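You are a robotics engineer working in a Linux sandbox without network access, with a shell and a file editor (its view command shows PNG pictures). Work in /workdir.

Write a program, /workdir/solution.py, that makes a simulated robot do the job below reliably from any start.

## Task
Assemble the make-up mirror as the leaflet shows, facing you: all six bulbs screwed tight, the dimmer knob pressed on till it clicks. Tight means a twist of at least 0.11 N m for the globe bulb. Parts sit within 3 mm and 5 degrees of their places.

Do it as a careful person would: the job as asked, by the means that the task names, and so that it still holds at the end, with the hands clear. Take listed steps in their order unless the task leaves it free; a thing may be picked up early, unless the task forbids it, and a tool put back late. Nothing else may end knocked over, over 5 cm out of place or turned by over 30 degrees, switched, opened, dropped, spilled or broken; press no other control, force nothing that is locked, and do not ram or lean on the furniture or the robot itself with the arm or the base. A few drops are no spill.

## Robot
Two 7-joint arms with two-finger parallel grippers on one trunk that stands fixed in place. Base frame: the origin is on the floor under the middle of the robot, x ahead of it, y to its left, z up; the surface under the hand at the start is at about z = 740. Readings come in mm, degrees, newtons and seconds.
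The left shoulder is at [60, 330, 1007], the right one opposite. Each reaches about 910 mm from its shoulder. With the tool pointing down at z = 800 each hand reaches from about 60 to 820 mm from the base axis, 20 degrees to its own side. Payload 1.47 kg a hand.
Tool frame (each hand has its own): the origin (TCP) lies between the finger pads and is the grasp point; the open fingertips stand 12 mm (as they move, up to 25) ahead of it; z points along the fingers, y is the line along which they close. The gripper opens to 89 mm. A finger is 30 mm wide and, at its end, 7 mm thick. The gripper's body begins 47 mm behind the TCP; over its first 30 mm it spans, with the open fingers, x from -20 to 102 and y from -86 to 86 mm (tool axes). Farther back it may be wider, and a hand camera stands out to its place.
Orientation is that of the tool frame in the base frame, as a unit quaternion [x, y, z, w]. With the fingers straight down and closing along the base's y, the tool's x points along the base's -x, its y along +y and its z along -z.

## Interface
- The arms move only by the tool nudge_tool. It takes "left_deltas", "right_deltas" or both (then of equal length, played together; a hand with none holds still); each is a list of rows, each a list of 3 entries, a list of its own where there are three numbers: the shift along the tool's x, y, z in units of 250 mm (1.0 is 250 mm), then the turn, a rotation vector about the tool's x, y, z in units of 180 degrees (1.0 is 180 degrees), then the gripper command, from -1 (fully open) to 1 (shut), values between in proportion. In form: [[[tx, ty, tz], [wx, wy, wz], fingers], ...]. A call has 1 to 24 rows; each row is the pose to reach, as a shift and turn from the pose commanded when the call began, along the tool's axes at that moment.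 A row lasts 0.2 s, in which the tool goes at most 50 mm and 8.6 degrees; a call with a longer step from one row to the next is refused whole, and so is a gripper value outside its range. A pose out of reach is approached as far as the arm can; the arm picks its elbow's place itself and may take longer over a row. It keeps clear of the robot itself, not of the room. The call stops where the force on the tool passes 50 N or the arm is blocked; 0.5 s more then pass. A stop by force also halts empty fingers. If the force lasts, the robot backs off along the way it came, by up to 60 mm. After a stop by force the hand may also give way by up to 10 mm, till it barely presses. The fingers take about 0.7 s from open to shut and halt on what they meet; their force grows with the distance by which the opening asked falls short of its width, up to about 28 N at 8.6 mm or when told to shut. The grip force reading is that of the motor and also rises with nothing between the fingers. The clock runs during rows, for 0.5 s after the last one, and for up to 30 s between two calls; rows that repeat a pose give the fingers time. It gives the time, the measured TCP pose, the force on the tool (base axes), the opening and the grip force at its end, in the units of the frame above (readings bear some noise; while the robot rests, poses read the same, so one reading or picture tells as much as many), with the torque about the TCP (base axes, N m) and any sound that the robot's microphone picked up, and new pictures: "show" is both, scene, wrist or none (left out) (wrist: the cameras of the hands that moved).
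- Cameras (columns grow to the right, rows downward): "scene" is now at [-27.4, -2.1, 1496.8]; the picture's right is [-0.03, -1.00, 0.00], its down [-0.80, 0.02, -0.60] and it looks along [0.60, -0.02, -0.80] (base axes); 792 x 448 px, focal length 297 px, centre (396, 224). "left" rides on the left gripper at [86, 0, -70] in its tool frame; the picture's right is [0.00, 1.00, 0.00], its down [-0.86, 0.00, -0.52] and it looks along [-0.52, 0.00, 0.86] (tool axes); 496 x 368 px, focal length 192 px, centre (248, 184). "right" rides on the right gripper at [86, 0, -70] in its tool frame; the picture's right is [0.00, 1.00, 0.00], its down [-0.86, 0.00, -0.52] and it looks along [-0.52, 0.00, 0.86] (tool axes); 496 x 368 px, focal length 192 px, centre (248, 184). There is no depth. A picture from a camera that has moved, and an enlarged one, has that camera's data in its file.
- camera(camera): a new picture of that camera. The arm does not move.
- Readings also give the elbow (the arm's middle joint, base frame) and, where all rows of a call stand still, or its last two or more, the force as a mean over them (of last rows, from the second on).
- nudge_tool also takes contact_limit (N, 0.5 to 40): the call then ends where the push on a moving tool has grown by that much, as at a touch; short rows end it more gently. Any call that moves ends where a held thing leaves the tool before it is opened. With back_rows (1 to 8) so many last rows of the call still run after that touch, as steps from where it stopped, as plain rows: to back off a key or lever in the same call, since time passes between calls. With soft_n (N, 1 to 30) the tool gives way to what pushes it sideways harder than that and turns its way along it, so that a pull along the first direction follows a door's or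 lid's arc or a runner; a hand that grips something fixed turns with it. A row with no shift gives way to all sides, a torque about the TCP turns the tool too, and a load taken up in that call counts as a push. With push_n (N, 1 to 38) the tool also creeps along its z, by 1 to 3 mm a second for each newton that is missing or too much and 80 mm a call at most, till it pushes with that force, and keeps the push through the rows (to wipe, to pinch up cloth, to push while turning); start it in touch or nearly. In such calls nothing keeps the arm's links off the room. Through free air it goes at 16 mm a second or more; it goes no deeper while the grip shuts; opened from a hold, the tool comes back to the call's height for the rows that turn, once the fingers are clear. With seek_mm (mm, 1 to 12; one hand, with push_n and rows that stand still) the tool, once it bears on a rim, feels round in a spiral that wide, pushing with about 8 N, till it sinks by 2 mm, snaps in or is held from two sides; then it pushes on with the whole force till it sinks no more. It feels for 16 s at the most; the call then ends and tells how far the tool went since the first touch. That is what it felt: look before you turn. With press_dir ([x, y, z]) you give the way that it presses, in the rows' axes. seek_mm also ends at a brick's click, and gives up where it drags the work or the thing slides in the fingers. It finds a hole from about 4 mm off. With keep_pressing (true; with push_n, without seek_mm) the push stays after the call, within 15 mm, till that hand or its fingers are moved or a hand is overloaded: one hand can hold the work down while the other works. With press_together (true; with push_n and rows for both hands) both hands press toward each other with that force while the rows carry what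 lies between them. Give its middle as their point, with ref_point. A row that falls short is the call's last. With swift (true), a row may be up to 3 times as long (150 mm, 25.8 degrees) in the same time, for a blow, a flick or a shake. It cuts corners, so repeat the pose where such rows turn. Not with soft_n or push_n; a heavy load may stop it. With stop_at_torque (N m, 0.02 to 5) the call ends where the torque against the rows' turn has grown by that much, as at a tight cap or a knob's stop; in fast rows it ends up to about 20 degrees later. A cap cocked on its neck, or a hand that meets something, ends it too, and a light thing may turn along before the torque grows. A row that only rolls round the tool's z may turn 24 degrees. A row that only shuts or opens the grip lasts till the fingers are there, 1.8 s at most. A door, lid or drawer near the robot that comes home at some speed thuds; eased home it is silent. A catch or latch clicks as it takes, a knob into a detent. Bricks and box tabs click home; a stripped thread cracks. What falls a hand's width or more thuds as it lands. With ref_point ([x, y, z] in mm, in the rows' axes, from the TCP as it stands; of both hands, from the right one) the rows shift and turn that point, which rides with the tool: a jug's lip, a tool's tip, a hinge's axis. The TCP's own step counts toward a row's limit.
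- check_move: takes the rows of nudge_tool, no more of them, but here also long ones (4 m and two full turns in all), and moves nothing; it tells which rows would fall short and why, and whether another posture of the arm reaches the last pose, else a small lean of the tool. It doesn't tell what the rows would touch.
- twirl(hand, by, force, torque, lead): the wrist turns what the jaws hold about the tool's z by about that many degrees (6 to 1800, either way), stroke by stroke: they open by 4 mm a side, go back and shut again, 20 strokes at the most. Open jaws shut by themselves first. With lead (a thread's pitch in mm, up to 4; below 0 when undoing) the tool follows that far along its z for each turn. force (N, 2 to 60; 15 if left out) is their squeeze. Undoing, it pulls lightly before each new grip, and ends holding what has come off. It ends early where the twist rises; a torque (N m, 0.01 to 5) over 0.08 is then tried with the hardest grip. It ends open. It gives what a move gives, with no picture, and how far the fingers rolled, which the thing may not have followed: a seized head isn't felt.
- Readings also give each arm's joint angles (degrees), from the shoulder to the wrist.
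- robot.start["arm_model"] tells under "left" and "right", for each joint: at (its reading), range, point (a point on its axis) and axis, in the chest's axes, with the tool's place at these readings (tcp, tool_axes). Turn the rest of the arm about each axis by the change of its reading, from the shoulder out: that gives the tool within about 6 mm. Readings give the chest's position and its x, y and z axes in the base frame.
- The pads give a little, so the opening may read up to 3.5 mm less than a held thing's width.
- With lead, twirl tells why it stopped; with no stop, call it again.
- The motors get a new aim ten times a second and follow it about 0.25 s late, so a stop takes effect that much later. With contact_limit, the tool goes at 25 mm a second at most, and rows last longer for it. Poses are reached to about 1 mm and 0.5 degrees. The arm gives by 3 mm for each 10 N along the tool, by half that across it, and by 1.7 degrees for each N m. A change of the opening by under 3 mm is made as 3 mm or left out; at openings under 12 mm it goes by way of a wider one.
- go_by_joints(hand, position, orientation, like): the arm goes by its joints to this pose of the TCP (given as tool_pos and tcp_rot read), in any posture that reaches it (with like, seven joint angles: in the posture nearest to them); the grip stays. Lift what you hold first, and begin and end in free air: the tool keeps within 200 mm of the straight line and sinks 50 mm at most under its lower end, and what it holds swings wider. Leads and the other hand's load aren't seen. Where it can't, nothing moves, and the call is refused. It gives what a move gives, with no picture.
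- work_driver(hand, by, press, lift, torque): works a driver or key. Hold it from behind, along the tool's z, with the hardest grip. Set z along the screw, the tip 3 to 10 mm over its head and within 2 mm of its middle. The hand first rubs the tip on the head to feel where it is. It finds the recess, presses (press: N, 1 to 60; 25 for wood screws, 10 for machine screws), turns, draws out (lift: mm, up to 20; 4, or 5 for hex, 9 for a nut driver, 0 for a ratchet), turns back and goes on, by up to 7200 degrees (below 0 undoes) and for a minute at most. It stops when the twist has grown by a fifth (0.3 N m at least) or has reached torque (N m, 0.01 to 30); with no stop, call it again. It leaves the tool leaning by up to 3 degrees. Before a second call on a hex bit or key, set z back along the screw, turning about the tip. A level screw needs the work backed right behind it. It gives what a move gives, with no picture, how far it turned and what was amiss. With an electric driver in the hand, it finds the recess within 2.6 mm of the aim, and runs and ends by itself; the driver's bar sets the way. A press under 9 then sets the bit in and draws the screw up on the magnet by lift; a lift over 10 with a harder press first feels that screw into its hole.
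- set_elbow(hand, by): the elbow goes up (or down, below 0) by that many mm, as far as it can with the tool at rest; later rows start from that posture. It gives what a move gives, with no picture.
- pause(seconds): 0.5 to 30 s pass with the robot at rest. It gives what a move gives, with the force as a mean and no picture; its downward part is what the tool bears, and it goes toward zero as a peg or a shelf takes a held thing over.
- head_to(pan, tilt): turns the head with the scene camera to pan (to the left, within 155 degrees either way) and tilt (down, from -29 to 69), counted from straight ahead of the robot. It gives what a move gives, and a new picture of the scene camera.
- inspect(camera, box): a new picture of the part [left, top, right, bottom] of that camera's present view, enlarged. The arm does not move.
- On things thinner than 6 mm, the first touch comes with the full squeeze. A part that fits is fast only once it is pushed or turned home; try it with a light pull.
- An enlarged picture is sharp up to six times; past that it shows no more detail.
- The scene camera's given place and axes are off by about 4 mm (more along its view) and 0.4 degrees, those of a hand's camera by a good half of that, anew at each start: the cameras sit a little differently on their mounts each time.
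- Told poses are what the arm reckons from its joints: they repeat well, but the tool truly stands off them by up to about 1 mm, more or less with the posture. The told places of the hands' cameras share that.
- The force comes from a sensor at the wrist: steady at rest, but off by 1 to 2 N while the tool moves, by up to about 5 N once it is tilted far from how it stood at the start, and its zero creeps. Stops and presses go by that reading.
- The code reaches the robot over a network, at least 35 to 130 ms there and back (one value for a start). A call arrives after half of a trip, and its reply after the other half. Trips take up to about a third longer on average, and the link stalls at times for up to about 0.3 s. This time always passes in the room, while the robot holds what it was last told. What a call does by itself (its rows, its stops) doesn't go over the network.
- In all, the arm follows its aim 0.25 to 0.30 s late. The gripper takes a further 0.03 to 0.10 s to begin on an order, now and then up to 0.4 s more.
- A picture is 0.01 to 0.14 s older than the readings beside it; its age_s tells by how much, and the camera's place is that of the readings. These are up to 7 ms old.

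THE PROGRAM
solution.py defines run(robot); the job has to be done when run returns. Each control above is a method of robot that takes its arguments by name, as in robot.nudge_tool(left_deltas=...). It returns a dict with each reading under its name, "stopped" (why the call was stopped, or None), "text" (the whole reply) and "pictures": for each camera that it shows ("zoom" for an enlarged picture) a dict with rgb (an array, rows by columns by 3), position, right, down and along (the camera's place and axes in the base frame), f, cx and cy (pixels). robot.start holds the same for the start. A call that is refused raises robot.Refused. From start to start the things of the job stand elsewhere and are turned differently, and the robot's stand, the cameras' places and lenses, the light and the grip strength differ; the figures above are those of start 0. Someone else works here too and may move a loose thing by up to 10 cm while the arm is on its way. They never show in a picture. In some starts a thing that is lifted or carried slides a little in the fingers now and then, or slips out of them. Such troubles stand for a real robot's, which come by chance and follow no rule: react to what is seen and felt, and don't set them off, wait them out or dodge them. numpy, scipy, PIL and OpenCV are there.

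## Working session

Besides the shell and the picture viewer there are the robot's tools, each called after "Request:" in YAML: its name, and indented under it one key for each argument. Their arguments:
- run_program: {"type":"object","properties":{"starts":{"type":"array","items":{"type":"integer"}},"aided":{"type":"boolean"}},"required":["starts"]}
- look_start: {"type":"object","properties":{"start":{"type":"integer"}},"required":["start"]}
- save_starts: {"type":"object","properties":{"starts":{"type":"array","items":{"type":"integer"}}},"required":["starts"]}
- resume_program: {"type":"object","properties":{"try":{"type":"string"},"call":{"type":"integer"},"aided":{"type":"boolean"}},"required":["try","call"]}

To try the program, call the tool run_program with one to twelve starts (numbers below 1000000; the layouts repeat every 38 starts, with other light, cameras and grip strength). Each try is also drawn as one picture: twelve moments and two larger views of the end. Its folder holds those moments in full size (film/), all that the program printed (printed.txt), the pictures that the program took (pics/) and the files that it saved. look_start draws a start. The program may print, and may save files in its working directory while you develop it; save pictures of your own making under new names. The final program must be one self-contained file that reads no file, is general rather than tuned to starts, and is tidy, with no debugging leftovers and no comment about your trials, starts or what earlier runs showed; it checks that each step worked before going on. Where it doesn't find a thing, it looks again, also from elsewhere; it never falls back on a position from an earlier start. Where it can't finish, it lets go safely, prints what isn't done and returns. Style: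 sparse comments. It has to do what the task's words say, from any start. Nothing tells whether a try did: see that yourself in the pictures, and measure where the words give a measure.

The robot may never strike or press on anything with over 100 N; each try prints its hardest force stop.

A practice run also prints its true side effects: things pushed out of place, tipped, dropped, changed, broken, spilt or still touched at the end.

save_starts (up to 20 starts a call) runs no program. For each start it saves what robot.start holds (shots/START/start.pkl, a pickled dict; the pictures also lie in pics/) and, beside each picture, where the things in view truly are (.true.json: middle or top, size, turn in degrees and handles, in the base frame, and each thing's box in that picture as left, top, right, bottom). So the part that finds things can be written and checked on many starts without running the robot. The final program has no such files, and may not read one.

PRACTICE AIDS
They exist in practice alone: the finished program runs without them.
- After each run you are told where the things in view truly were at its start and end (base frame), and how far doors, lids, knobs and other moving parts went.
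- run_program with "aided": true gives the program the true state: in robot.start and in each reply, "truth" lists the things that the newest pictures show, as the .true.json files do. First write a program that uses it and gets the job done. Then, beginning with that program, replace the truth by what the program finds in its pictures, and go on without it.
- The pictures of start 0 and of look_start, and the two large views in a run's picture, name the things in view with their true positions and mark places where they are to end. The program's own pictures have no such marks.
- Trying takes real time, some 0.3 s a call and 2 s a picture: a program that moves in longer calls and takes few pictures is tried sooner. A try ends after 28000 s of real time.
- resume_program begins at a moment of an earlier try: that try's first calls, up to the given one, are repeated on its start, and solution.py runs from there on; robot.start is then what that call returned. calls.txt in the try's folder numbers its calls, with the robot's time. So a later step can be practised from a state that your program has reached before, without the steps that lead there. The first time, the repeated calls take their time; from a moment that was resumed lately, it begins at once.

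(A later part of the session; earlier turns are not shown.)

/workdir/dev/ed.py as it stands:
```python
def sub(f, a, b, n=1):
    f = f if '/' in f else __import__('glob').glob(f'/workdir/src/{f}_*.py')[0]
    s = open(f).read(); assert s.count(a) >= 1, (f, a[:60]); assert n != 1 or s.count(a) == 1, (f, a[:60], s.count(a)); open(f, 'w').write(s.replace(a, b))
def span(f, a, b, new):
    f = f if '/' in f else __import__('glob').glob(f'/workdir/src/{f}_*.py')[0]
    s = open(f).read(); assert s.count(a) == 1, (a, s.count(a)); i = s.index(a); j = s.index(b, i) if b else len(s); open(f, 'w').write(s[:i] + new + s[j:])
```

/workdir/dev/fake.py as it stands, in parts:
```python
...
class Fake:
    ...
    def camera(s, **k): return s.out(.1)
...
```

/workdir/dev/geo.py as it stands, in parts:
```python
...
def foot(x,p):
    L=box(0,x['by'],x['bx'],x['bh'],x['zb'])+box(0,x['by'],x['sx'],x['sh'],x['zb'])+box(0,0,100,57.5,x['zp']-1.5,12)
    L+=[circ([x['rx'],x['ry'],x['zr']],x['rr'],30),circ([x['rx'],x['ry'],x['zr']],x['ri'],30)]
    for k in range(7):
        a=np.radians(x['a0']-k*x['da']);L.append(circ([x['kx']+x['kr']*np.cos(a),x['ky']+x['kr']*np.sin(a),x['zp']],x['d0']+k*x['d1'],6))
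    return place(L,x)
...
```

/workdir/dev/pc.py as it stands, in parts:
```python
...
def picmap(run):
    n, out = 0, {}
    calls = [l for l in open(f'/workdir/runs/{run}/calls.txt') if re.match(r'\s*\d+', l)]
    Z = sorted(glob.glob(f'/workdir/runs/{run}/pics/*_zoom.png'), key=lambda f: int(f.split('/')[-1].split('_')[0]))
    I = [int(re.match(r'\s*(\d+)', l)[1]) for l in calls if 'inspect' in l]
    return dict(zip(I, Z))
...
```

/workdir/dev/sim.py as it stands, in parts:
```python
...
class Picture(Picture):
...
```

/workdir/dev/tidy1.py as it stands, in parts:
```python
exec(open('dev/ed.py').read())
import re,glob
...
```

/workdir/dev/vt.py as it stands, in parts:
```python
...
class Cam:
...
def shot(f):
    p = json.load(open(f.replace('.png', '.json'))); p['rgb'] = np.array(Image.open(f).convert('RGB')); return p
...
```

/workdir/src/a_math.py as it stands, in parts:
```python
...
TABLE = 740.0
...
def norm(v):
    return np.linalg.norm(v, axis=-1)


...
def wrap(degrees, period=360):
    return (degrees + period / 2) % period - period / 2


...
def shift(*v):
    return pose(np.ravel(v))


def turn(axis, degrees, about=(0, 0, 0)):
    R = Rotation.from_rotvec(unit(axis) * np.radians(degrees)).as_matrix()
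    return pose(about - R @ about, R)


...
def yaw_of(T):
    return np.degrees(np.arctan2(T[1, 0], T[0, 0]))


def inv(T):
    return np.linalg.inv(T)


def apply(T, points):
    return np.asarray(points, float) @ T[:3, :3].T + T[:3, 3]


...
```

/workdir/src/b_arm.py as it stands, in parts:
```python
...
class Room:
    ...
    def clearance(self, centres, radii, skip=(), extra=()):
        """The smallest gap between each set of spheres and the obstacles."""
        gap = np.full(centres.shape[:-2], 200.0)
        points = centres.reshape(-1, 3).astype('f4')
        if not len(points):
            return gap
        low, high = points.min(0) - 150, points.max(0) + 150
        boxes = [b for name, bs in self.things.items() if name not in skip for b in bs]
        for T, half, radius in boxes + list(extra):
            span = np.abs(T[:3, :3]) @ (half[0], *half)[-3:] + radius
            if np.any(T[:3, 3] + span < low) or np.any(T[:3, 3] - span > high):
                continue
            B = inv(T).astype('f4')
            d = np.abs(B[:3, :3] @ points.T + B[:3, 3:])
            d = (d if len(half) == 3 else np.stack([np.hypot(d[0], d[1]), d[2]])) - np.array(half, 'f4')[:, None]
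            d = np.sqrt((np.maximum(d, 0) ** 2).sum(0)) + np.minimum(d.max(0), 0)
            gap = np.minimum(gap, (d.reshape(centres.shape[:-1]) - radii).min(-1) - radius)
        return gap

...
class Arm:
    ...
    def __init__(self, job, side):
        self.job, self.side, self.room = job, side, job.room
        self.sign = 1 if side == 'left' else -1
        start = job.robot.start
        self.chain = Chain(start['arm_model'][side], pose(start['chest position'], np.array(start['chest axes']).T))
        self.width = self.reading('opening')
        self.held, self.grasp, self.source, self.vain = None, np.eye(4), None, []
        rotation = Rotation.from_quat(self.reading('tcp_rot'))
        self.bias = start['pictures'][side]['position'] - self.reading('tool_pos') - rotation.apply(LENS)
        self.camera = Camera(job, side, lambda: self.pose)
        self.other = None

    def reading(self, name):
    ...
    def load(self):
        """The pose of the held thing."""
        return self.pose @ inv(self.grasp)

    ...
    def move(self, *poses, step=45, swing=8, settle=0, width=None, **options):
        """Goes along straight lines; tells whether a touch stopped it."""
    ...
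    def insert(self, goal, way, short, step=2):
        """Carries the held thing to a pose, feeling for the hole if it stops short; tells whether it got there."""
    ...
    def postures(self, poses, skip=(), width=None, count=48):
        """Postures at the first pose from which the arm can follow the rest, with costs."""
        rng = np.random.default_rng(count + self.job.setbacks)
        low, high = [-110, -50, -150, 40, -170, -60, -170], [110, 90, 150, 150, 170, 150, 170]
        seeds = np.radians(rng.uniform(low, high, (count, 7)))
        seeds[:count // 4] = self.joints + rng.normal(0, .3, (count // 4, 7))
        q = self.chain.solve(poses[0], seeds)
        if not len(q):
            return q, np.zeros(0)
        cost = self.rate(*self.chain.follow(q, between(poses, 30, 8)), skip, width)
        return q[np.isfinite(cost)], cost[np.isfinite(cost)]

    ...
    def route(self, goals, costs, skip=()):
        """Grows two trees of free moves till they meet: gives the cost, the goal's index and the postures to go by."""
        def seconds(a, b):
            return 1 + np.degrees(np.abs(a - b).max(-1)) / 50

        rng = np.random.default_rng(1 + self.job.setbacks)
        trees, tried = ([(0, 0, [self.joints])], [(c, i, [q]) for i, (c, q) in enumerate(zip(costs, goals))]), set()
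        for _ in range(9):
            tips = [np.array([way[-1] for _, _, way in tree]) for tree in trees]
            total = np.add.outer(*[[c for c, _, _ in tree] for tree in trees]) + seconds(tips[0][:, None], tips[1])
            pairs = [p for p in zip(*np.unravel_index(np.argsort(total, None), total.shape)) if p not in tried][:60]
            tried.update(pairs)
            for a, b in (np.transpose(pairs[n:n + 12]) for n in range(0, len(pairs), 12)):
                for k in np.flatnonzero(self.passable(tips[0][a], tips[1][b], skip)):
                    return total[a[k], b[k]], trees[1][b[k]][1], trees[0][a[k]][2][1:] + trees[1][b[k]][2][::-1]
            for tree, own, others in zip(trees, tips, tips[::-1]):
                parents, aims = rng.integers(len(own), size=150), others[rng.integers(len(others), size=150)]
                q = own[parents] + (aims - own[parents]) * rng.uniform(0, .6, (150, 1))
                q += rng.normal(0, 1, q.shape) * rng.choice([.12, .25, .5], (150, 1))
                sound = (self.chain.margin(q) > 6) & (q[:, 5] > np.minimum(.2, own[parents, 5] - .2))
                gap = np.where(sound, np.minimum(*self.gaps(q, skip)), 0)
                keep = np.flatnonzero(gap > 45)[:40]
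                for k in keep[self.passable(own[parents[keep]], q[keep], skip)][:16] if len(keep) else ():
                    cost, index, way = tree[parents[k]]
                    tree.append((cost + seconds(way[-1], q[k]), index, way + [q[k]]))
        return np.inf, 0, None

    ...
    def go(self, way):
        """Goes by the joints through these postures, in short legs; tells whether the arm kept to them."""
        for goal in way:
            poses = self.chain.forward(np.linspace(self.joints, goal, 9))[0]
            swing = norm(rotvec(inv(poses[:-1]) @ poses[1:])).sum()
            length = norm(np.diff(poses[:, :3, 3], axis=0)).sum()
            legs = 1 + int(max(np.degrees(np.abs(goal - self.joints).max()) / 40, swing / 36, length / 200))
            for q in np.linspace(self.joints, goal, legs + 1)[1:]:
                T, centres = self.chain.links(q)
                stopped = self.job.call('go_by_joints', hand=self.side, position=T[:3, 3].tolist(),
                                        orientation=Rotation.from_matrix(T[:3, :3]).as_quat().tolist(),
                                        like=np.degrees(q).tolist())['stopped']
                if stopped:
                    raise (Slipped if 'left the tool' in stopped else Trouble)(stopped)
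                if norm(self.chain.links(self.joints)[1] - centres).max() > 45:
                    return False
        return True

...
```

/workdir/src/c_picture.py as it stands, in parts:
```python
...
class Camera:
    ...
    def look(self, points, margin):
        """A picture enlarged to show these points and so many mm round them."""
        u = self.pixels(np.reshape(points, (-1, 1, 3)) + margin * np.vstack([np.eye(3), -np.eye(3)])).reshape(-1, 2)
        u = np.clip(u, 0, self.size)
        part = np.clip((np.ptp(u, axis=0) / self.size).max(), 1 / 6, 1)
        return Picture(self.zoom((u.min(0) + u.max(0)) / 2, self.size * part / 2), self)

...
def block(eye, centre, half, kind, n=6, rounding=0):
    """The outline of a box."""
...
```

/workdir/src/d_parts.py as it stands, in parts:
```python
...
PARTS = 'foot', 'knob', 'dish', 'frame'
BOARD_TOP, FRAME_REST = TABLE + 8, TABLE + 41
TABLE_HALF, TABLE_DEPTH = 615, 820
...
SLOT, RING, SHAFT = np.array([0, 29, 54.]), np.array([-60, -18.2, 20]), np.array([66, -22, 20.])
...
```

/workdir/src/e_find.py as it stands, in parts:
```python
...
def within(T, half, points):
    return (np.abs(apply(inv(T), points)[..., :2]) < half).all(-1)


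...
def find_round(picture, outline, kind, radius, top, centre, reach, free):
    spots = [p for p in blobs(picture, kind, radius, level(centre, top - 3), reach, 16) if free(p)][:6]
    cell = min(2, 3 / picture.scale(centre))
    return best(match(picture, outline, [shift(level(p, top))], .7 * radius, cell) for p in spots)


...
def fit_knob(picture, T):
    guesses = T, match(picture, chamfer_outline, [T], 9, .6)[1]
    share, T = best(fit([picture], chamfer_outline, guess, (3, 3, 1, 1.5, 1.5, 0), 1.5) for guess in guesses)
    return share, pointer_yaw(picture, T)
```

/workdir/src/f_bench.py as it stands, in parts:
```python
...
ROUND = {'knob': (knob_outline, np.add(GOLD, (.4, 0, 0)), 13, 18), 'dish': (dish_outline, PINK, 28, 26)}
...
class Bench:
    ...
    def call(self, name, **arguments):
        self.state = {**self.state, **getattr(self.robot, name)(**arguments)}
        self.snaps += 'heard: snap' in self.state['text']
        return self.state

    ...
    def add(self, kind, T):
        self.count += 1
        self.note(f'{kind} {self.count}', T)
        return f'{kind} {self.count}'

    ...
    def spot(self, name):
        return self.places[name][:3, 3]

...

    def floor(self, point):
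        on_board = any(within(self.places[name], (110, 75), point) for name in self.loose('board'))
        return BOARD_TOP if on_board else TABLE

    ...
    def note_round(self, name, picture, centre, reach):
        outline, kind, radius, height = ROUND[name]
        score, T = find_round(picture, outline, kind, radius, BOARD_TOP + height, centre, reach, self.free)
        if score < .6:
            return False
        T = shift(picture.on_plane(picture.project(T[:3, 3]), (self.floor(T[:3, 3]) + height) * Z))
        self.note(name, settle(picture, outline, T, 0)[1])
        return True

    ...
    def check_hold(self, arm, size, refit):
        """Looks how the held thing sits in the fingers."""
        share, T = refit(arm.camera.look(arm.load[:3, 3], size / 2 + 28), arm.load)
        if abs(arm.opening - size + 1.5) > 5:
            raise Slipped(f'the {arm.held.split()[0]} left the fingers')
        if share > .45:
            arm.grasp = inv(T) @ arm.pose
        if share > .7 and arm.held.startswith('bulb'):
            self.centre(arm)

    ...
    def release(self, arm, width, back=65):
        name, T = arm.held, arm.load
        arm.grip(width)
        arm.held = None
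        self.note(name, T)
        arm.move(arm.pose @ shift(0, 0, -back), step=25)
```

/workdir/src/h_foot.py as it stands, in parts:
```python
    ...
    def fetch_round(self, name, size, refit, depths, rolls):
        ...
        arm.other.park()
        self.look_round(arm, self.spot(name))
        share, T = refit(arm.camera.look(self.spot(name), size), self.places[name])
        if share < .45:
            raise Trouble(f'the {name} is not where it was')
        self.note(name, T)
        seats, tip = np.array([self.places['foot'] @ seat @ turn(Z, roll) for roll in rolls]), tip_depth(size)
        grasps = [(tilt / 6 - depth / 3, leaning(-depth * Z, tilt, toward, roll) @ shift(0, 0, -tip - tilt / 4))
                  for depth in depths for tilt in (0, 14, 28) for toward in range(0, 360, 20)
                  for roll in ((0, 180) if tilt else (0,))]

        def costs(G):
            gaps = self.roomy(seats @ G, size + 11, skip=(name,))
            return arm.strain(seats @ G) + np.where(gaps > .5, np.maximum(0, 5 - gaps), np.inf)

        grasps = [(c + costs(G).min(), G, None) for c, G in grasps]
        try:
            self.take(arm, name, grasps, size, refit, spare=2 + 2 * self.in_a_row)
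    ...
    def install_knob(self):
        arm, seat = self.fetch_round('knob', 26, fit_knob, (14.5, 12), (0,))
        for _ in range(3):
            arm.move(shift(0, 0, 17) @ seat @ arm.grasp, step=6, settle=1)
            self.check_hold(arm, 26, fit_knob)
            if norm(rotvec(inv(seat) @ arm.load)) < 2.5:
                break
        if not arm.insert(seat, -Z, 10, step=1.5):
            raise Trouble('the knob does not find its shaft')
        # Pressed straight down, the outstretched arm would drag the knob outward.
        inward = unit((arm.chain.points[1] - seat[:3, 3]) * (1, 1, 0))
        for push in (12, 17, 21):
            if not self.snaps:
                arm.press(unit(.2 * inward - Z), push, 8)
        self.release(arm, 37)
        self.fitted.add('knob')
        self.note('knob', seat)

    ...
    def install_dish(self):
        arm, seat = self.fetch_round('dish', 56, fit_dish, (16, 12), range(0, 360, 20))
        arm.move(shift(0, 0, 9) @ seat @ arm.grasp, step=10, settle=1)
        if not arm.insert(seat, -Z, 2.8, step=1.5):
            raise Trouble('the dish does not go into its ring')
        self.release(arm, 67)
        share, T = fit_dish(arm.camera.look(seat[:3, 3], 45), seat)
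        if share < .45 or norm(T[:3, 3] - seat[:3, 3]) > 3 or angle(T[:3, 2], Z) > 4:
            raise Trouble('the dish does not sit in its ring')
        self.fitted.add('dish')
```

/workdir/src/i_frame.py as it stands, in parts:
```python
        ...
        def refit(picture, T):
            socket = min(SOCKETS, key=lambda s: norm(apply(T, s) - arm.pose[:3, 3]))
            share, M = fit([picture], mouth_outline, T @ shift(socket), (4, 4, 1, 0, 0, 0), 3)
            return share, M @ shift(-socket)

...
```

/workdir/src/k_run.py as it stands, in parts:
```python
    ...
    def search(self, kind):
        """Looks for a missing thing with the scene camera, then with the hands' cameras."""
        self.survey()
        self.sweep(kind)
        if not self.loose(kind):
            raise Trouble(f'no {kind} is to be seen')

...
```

```bash
cd /workdir && grep -h "Refused\|no way there" runs/041_start158/log.txt runs/042_*/log.txt | cut -c1-200; cp -r src dev/src_run043 && python3 - <<'E'
exec(open('dev/ed.py').read())
# rng per arm, refused legs
sub('b', "        self.other = None\n", "        self.other, self.rng = None, np.random.default_rng(0)\n")
sub('b', """        rng = np.random.default_rng(count + self.job.setbacks)
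        low, high =""", "        low, high =")
sub('b', "np.radians(rng.uniform(low, high, (count, 7)))", "np.radians(self.rng.uniform(low, high, (count, 7)))")
sub('b', "self.joints + rng.normal(0, .3, (count // 4, 7))", "self.joints + self.rng.normal(0, .3, (count // 4, 7))")
sub('b', "        rng = np.random.default_rng(1 + self.job.setbacks)\n", "        rng = self.rng\n")
sub('b', """                stopped = self.job.call('go_by_joints', hand=self.side, position=T[:3, 3].tolist(),
                                        orientation=Rotation.from_matrix(T[:3, :3]).as_quat().tolist(),
                                        like=np.degrees(q).tolist())['stopped']
""", """                try:
                    stopped = self.job.call('go_by_joints', hand=self.side, position=T[:3, 3].tolist(),
                                            orientation=Rotation.from_matrix(T[:3, :3]).as_quat().tolist(),
                                            like=np.degrees(q).tolist())['stopped']
                except self.job.robot.Refused:
                    return False
""")
# knob flats
sub('h', "for toward in range(0, 360, 20)\n", "for toward in np.arange(11.25, 360, 22.5)\n")
sub('h', """        self.release(arm, 37)
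        self.fitted.add('knob')
""", """        share, T = fit_knob(arm.camera.look(seat[:3, 3], 41), seat)
        askew = wrap(yaw_of(T) - yaw_of(seat))
        if share > .6 and 2 < abs(askew) < 15:
            arm.move(turn(Z, -askew, seat[:3, 3]) @ arm.pose, swing=2, settle=1)
        self.release(arm, 37)
        self.fitted.add('knob')
""")
sub('h', "arm.insert(seat, -Z, 2.8, step=1.5)", "arm.insert(shift(0, 0, -4) @ seat, -Z, 6.8, step=1.5)")
sub('f', """        share, T = refit(arm.camera.look(arm.load[:3, 3], size / 2 + 28), arm.load)
        if abs(arm.opening""", """        picture = arm.camera.look(arm.load[:3, 3], size / 2 + 28)
        share, T = refit(picture, arm.load)
        if arm.held in ROUND and (share < .7 or norm((T - arm.load)[:3, 3]) > 2):
            slid = [arm.pose @ shift(x, 0, z) @ inv(arm.grasp) for x in (-5, 0, 5) for z in range(-6, 7, 3)]
            share, T = max((refit(picture, S) for S in slid), key=lambda f: f[0] - .008 * norm((f[1] - arm.load)[:3, 3]))
        if abs(arm.opening""")
E
awk 'length>120{print FILENAME": "FNR}' src/*.py; sed -n 1,280p src/c_picture.py | grep -n "def blobs" -A28
```

```text
!! take: the right arm finds no way there
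!! take: the right arm finds no way there
!! take: the right arm finds no way there
!! take: the right arm finds no way there
!! take: the right arm finds no way there
src/f_bench.py: 353
272:def blobs(picture, kind, radius, centre, reach, count):
273-    """Places on a level plane where the picture stands out from its surroundings."""
274-    cell = max(2, radius / 10)
275-    points, layers, seen = picture.from_above(centre, reach + 2 * radius, cell)
276-    value = layers @ np.float32(kind)
277-    value = cv2.GaussianBlur(value, (0, 0), .55 * radius / cell) - cv2.GaussianBlur(value, (0, 0), 1.3 * radius / cell)
278-    size = int(radius / cell) | 1
279-    peaks = (value >= cv2.dilate(value, np.ones((size, size)))) & seen & (norm(points - centre) < reach) & (value > .02)
280-    return points[peaks][np.argsort(-value[peaks])][:count]
```

```bash
cd /workdir && python3 - <<'E'
exec(open('dev/ed.py').read())
sub('f', """            slid = [arm.pose @ shift(x, 0, z) @ inv(arm.grasp) for x in (-5, 0, 5) for z in range(-6, 7, 3)]
            share, T = max((refit(picture, S) for S in slid), key=lambda f: f[0] - .008 * norm((f[1] - arm.load)[:3, 3]))
""", """            slid = [refit(picture, arm.pose @ shift(x, 0, z) @ inv(arm.grasp))
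                    for x in (-5, 0, 5) for z in range(-6, 7, 3)]
            share, T = max(slid, key=lambda f: f[0] - .008 * norm((f[1] - arm.load)[:3, 3]))
""")
sub('f', """    def floor(self, point):
        on_board""", """    def on_foot(self, point):
        """Whether a point lies over the foot's plate and not over its block."""
        T = self.places.get('foot')
        return T is not None and within(T, (98, 55), point) and not within(T @ shift(SLOT), (40, 24), point)

    def floor(self, point):
        if self.on_foot(point):
            return FOOT_TOP
        on_board""")
sub('f', """        outline, kind, radius, height = ROUND[name]
        score, T = find_round(picture, outline, kind, radius, BOARD_TOP + height, centre, reach, self.free)
        if score < .6:
""", """        \"\"\"Finds the knob or the dish on the table or, failing that, on the foot.\"\"\"
        outline, kind, radius, height = ROUND[name]
        score, T = find_round(picture, outline, kind, radius, BOARD_TOP + height, centre, reach, self.free)
        if score < .6 and 'foot' in self.places:
            score, T = find_round(picture, outline, kind, radius, FOOT_TOP + height, self.spot('foot'), 110,
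                                  self.on_foot)
        if score < .6:
""")
sub('d', "BOARD_TOP, FRAME_REST = TABLE + 8, TABLE + 41", "BOARD_TOP, FOOT_TOP, FRAME_REST = TABLE + 8, TABLE + 20, TABLE + 41")
E
cat dev/vt.py | head -70; cat dev/off.py; cat dev/pc.py; sed -n '/^class Camera/,/^def /p' src/c_picture.py
```

```text
"""offline vision test helpers"""
import os; os.environ['FAKE']='1'; os.environ['OMP_NUM_THREADS']='1'
import glob, json, re, time, pickle
from PIL import Image
exec(''.join(open(f).read() for f in sorted(glob.glob('/workdir/src/*.py'))))
np.set_printoptions(precision=2, suppress=True, linewidth=200)
class Cam:
    def __init__(s): s.mount = np.zeros(6)
def shot(f):
    p = json.load(open(f.replace('.png', '.json'))); p['rgb'] = np.array(Image.open(f).convert('RGB')); return p
def pic(f, cam=None):
    s = shot(f); p = Picture(s, cam or Cam()); p.rgb = s['rgb']; p.name = f; return p
def zooms(d): return sorted(glob.glob(d + '/pics/*_zoom.png'))
def draw(p, items, sc=2, crop=None):
    im = cv2.resize(p.rgb, None, fx=sc, fy=sc, interpolation=cv2.INTER_CUBIC); U = []
    for outline, T in items:
        e, u, n = p.trace(outline(p.eye(T)), T); U.append(u)
        for a, b in zip(u, n):
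            q = ((a + .5) * sc - .5); cv2.circle(im, tuple((q * 8).astype(int)), 8, (0, 255, 255), -1, cv2.LINE_AA, 3)
    if crop and len(np.vstack(U)):
        U = np.vstack(U) * sc; c = (U.min(0) + U.max(0)) / 2; im = cv2.getRectSubPix(im, (crop, crop), tuple(map(float, c)))
    return im
def sheet(ims, cols, out='/workdir/v/a.png'):
    h = max(i.shape[0] for i in ims); w = max(i.shape[1] for i in ims); S = np.zeros((h * ((len(ims) + cols - 1) // cols), w * cols, 3), 'u1')
    for k, i in enumerate(ims): S[k // cols * h:k // cols * h + i.shape[0], k % cols * w:k % cols * w + i.shape[1]] = i
    Image.fromarray(S).save(out)
def label(im, t): im = np.ascontiguousarray(im); cv2.putText(im, t, (3, 14), 0, .45, (255, 255, 0), 1, cv2.LINE_AA); return im
def survey(d):
    """scene overview, calibration pictures and close-ups of an e9 run"""
    Z_ = zooms(d); T = json.load(open(d + '/truth.json')); names = [l.split(None, 2)[2].strip() for l in open(d + '/log.txt') if l.startswith('PIC')]
    st = int(d.split('start')[-1]); cams = {'left': Cam(), 'right': Cam()}; out = dict(truth=T, cal={'left': [], 'right': []}, close=[], cams=cams, scene=[f for f in Z_[:4]])
    c = [t for t in T if t['name'] == 'mirror frame'][0]; k = 4
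    nl = sum(1 for n in names if 'foot' not in n and json.loads(n[n.index('['):])[1] > c['centre'][1])
    for h, ns in (('left', names[:nl]), ('right', names[nl:])):
        out['cal'][h] = [pic(f, cams[h]) for f in Z_[k:k + 3]]; k += 3
        for n in ns:
            cc = json.loads(n[n.index('['):]); out['close'].append(([t for t in T if t['centre'] == cc][0], pic(Z_[k], cams[h]))); k += 1
    out['F'] = flat(*c['centre'][:2], 781, c['yaw']) @ shift(0, 31, 0); return out
def misses(p, outline, T, window=1.5):
    """signed edge misses in mm (outward +), edges"""
    edges, u, normals = p.trace(outline(p.eye(T)), T); k = p.f / apply(inv(p.pose) @ T, edges[:, :3])[:, 2]
    m, b = p.edges_near(u, normals, edges[:, 9:], max(3, window * k.mean()))
    return m / k, b, edges
def tune(make, x0, cases, steps, rounds=2):
    """cases(outline) -> [(picture, T)]; coordinate search on robust miss"""
    def cost(x):
        o = make(*x); m = np.concatenate([misses(p, o, T)[0] for p, T in cases(o)]); return np.mean(1 - np.exp(-(m / .5) ** 2)), np.median(np.abs(m))
    x = np.array(x0, float); best = cost(x)
    for r in range(rounds):
        for i in range(len(x)):
            for sg in (1, -1):
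                while steps[i]:
                    y = x.copy(); y[i] += sg * steps[i] / (r + 1); c = cost(y)
                    if c[0] < best[0] - 1e-3: x, best = y, c
                    else: break
        print(x, best)
    return x
def surveys():
    Ss = [survey(d) for d in sorted(glob.glob('/workdir/runs/010*'))]
    for S in Ss:
        for hd in ('left', 'right'):
            P = S['cal'][hd]; fit(P, frame_outline, S['F'], (8, 8, .7, .1, .1, 2), 6, mount=(2.5, 2.5, 5, .25, .25, .25))
    return Ss
def tpose(t):
    c = t['centre']; n = t['name']
    if 'foot' in n: return flat(c[0], c[1], TABLE, t['yaw'])
    if 'knob' in n or 'dish' in n: return flat(c[0], c[1], t['foot_top_z'][1], t['yaw'])
    if 'board' in n: return flat(c[0], c[1], BOARD_TOP, t['yaw'] + 90)
def mosaic(files, f=900):
    shots = [shot(x) for x in files]; W, H = 1650, 760; middle = np.array([825., 330]); canvas = np.full((H, W, 3), 110, np.uint8)
"""offline: load a saved job state"""
exec(open('/workdir/dev/vt.py').read())
exec(open('/workdir/dev/dbg.py').read())
class Dummy:
    class Refused(Exception): pass
    start = {}
def load(run, tag): return begin(Dummy(), f'/workdir/runs/{run}/state_{tag}.pkl')
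"""call number -> picture file of a whole try"""
import glob, re
def picmap(run):
    n, out = 0, {}
    calls = [l for l in open(f'/workdir/runs/{run}/calls.txt') if re.match(r'\s*\d+', l)]
    Z = sorted(glob.glob(f'/workdir/runs/{run}/pics/*_zoom.png'), key=lambda f: int(f.split('/')[-1].split('_')[0]))
    I = [int(re.match(r'\s*(\d+)', l)[1]) for l in calls if 'inspect' in l]
    return dict(zip(I, Z))
if __name__ == '__main__':
    import sys
    from PIL import Image
    m = picmap(sys.argv[1]); ims = [Image.open(m[int(c)]).resize((496, 368)) for c in sys.argv[2:]]; w = min(3, len(ims))
    S = Image.new('RGB', (496 * w, 368 * ((len(ims) + w - 1) // w)))
    for i, im in enumerate(ims): S.paste(im, (i % w * 496, i // w * 368))
    S.save('/workdir/v/a.png')
class Camera:
    """A camera, with the correction found for how it sits on its mount."""

    def __init__(self, job, name, carrier):
        self.job, self.name, self.carrier = job, name, carrier
        self.lens = job.state['pictures'][name]
        self.size = np.array(self.lens['rgb'].shape[1::-1])
        self.offset = inv(carrier()) @ camera_pose(self.lens)
        self.mount = np.zeros(6)

    def pixels(self, points):
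        v = apply(inv(self.carrier() @ self.offset), points)
        return [self.lens['cx'], self.lens['cy']] + self.lens['f'] * v[..., :2] / np.maximum(v[..., 2:], 20)

    def zoom(self, middle, half):
        middle = np.clip(middle, half, self.size - half)
        box = [int(round(b)) for b in np.r_[middle - half, middle + half]]
        return self.job.call('inspect', camera=self.name, box=box)['pictures']['zoom']

    def look(self, points, margin):
        """A picture enlarged to show these points and so many mm round them."""
        u = self.pixels(np.reshape(points, (-1, 1, 3)) + margin * np.vstack([np.eye(3), -np.eye(3)])).reshape(-1, 2)
        u = np.clip(u, 0, self.size)
        part = np.clip((np.ptp(u, axis=0) / self.size).max(), 1 / 6, 1)
        return Picture(self.zoom((u.min(0) + u.max(0)) / 2, self.size * part / 2), self)

    def overview(self, points):
        """One sharp picture of these points, put together from four enlarged ones."""
        u = np.clip(self.pixels(points), 0, self.size)
        low, span = u.min(0), np.ptp(u, axis=0)
        half = self.size * min((span / self.size).max() / 4 + .005, .5)
        shots = [self.zoom(low + span * corner, half) for corner in ([.25, .25], [.75, .25], [.25, .75], [.75, .75])]
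        f = shots[0]['f']
        k = f / self.lens['f']
        middle = ([self.lens['cx'], self.lens['cy']] - low) * k
        canvas = np.zeros((*(span[::-1] * k).astype(int), 3), np.uint8)
        for shot in shots:
            s = f / shot['f']
            place = np.c_[s * np.eye(2), middle - .5 - s * (np.array([shot['cx'], shot['cy']]) - .5)]
            cv2.warpAffine(np.ascontiguousarray(shot['rgb'], np.uint8), place, canvas.shape[1::-1], canvas,
                           borderMode=cv2.BORDER_TRANSPARENT)
        return Picture({**shots[0], 'rgb': canvas, 'cx': middle[0], 'cy': middle[1]}, self)


# Edges are rows of: point, direction along the edge, direction out of the thing, layer weights.

def edge_rows(points, along, out, kind):  File "<stdin>", line 10
    """Whether a point lies over the foot's plate and not over its block."""
                                         ^
SyntaxError: unterminated string literal (detected at line 10)
```

```bash
cd /workdir && python3 - <<'E'
exec(open('dev/ed.py').read())
sub('f', '''            slid = [arm.pose @ shift(x, 0, z) @ inv(arm.grasp) for x in (-5, 0, 5) for z in range(-6, 7, 3)]
            share, T = max((refit(picture, S) for S in slid), key=lambda f: f[0] - .008 * norm((f[1] - arm.load)[:3, 3]))
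''', '''            slid = [refit(picture, arm.pose @ shift(x, 0, z) @ inv(arm.grasp))
                    for x in (-5, 0, 5) for z in range(-6, 7, 3)]
            share, T = max(slid, key=lambda f: f[0] - .008 * norm((f[1] - arm.load)[:3, 3]))
''')
sub('f', '''    def floor(self, point):
        on_board''', '''    def on_foot(self, point):
        """Whether a point lies over the foot's plate and not over its block."""
        T = self.places.get('foot')
        return T is not None and within(T, (98, 55), point) and not within(T @ shift(SLOT), (40, 24), point)

    def floor(self, point):
        if self.on_foot(point):
            return FOOT_TOP
        on_board''')
sub('f', '''        outline, kind, radius, height = ROUND[name]
        score, T = find_round(picture, outline, kind, radius, BOARD_TOP + height, centre, reach, self.free)
        if score < .6:
''', '''        """Finds the knob or the dish on the table or, failing that, on the foot."""
        outline, kind, radius, height = ROUND[name]
        score, T = find_round(picture, outline, kind, radius, BOARD_TOP + height, centre, reach, self.free)
        if score < .6 and 'foot' in self.places:
            score, T = find_round(picture, outline, kind, radius, FOOT_TOP + height, self.spot('foot'), 110,
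                                  self.on_foot)
        if score < .6:
''')
sub('d', "BOARD_TOP, FRAME_REST = TABLE + 8, TABLE + 41", "BOARD_TOP, FOOT_TOP, FRAME_REST = TABLE + 8, TABLE + 20, TABLE + 41")
E
awk 'length>120{print FILENAME": "FNR}' src/*.py
cat > dev/t41.py <<'E'
"""false positives of the on-foot search: every zoom picture between the foot's placing and the part's fitting"""
exec(open('/workdir/dev/off.py').read())
import builtins
exec(open('/workdir/dev/pc.py').read().split("if __name__")[0])
print = builtins.print
for run in sorted(glob.glob('/workdir/runs/043_*')):
    run = run.split('/')[-1]
    S = sorted(int(re.search(r'_c(\d+)', f)[1]) for f in glob.glob(f'/workdir/runs/{run}/state_c*.pkl')); pm = picmap(run); out = []
    for a, b in zip([0] + S, S):
        j = load(run, f'c{a or S[0]}')
        if 'dish' in j.fitted: break
        if a and 'foot' not in j.fitted: continue
        for c in pm:
            if not a < c <= b: continue
            d = shot(pm[c]); scene = d['position'][2] > 1400; cam = j.scene if scene else j.left
            if not scene: cam = Cam()
            P = Picture(d, cam)
            for name in ROUND:
                outline, kind, radius, height = ROUND[name]
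                s, T = find_round(P, outline, kind, radius, FOOT_TOP + height, j.spot('foot'), 110, j.on_foot)
                if s > .35: out.append(f"{c}{'s' if scene else ''}:{name[0]}{s:.2f}@{apply(inv(j.places['foot']), T[:3, 3]).round().astype(int)[:2]}")
    print(run, S[:4], *out)
E
python3 dev/t41.py
```

```text
043_start380 [50, 88, 118, 143] 90:k0.39@[ 99 -45] 109:k0.44@[-19 -45] 111:k0.61@[ 49 -14] 113:k0.73@[ 62 -21] 136:k0.37@[-64 -41] 138:k0.44@[-80 -43] 143:d0.53@[-60 -19]
043_start382 [48, 64, 94, 120] 20:k0.35@[-75   3] 89:k0.43@[ 87 -15] 115:k0.38@[-83 -38] 120:d0.80@[-60 -16]
043_start384 [53, 70, 92, 117] 18s:k0.36@[-53 -43] 19s:k0.36@[-53 -43] 51s:k0.40@[-53 -43] 52s:k0.40@[-53 -43] 83:k0.48@[ 19 -35] 85:k0.52@[ 54 -27] 87:k0.52@[ 60 -24] 110:k0.38@[-72 -41] 112:k0.39@[-90 -40] 117:d0.46@[-66 -17]
043_start385 [50, 66, 94, 115] 18s:k0.42@[-83 -25] 85:k0.51@[ 73 -17] 87:k0.59@[ 68 -25] 89:k0.63@[ 67 -24] 111s:k0.57@[ 66 -23] 114s:k0.59@[ 66 -32] 132:k0.36@[-52 -14] 134:k0.38@[-37 -15] 134:d0.43@[-63  19] 139:d0.86@[-58 -18]
043_start388 [50, 66, 91, 117] 18s:k0.40@[-43 -36] 84:k0.50@[ 76 -26] 86:k0.51@[ 69 -24] 112:k0.41@[ -2 -29] 117:d0.54@[-60 -19]
043_start389 [53, 69, 92, 118] 30:k0.41@[-72 -41] 83:k0.40@[ 90 -36] 85:k0.60@[ 63 -31] 87:k0.58@[ 66 -23] 113:k0.44@[-39 -26] 118:k0.35@[-86 -50] 118:d0.73@[-61 -17]
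043_start392 [53, 101, 125, 153] 18s:k0.38@[-66 -45] 36:k0.35@[ 76 -50] 50s:k0.35@[-68 -42] 118:k0.37@[ 68 -34] 120:k0.46@[ 68 -23] 148:d0.36@[-68 -34] 153:d0.75@[-59 -18]
043_start393 [51, 68, 95, 121] 46s:k0.37@[-83 -13] 88:k0.43@[ 77 -17] 90:k0.44@[87 -9] 121:d0.66@[-61 -18]
043_start394 [53, 69, 91, 114] 14s:k0.38@[-37  29] 15s:k0.40@[-38  29] 48s:k0.42@[-38  29] 84:k0.43@[ 76 -28] 86:k0.51@[ 69 -22] 109:k0.41@[-81 -41] 114:d0.79@[-59 -18]
043_start395 [51, 129, 158, 183] 151:k0.53@[ 73 -25] 153:k0.53@[ 67 -21] 178:k0.39@[-87 -13] 178:d0.36@[-81 -51] 183:d0.48@[-60 -19]
043_start397 [52, 68, 101, 127] 40:k0.42@[-83 -15] 96:k0.43@[ 85 -13] 108:k0.42@[-82 -41] 122:d0.40@[-82 -51] 127:d0.70@[-58 -18]
043_start398 [51, 67, 91, 115] 80:k0.36@[ -3 -40] 106:k0.37@[ 90 -30] 108:k0.55@[ 58 -37] 110:k0.72@[ 60 -23] 134:k0.42@[-86 -49] 139:d0.63@[-62 -22] 143s:d0.81@[-60 -15] 144s:k0.59@[ 66 -24] 147s:k0.69@[ 66 -34] 148s:d0.84@[-60 -14] 149s:k0.57@[ 66 -32] 152s:k0.74@[ 66 -32] 157:k0.37@[-21 -42] 157:d0.82@[-57 -19] 166:k0.79@[ 65 -21] 197:k0.43@[-33   0] 218:d0.78@[-62 -21] 228:k0.65@[ 68 -24] 228:d0.70@[-61 -16] 234s:d0.83@[-60 -14] 235s:k0.57@[ 66 -32] 238s:k0.74@[ 66 -32] 239s:d0.83@[-60 -14] 240s:k0.57@[ 66 -32] 243s:k0.74@[ 66 -32] 248:k0.62@[ 54 -21] 248:d0.49@[-54 -15] 258:k0.77@[ 64 -19] 282:k0.57@[-90 -41] 290:k0.43@[-33  -2] 311:d0.78@[-62 -21] 320:k0.64@[ 67 -20] 325s:d0.84@[-60 -14] 326s:k0.57@[ 66 -32] 329s:k0.74@[ 66 -32] 331s:d0.83@[-60 -14] 332s:k0.58@[ 66 -32] 335s:k0.74@[ 66 -32] 339:k0.37@[-21 -42] 339:d0.83@[-57 -19] 347:k0.76@[ 63 -22] 369:k0.57@[-91 -30] 377:k0.46@[-33   0] 398:d0.78@[-62 -21] 405:k0.68@[ 68 -23] 410s:d0.83@[-60 -14] 411s:k0.57@[ 66 -32] 414s:k0.74@[ 66 -32] 416s:d0.83@[-60 -14] 417s:k0.57@[ 66 -32] 420s:k0.74@[ 66 -32] 423:k0.37@[-21 -42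] 423:d0.83@[-57 -19] 432:k0.77@[ 64 -19] 456:k0.58@[-88 -41] 464:k0.41@[ 12 -33] 485:d0.81@[-62 -21] 497:k0.47@[ 79 -24] 505s:d0.83@[-60 -14] 506s:k0.57@[ 66 -32] 509s:k0.74@[ 66 -32]
```

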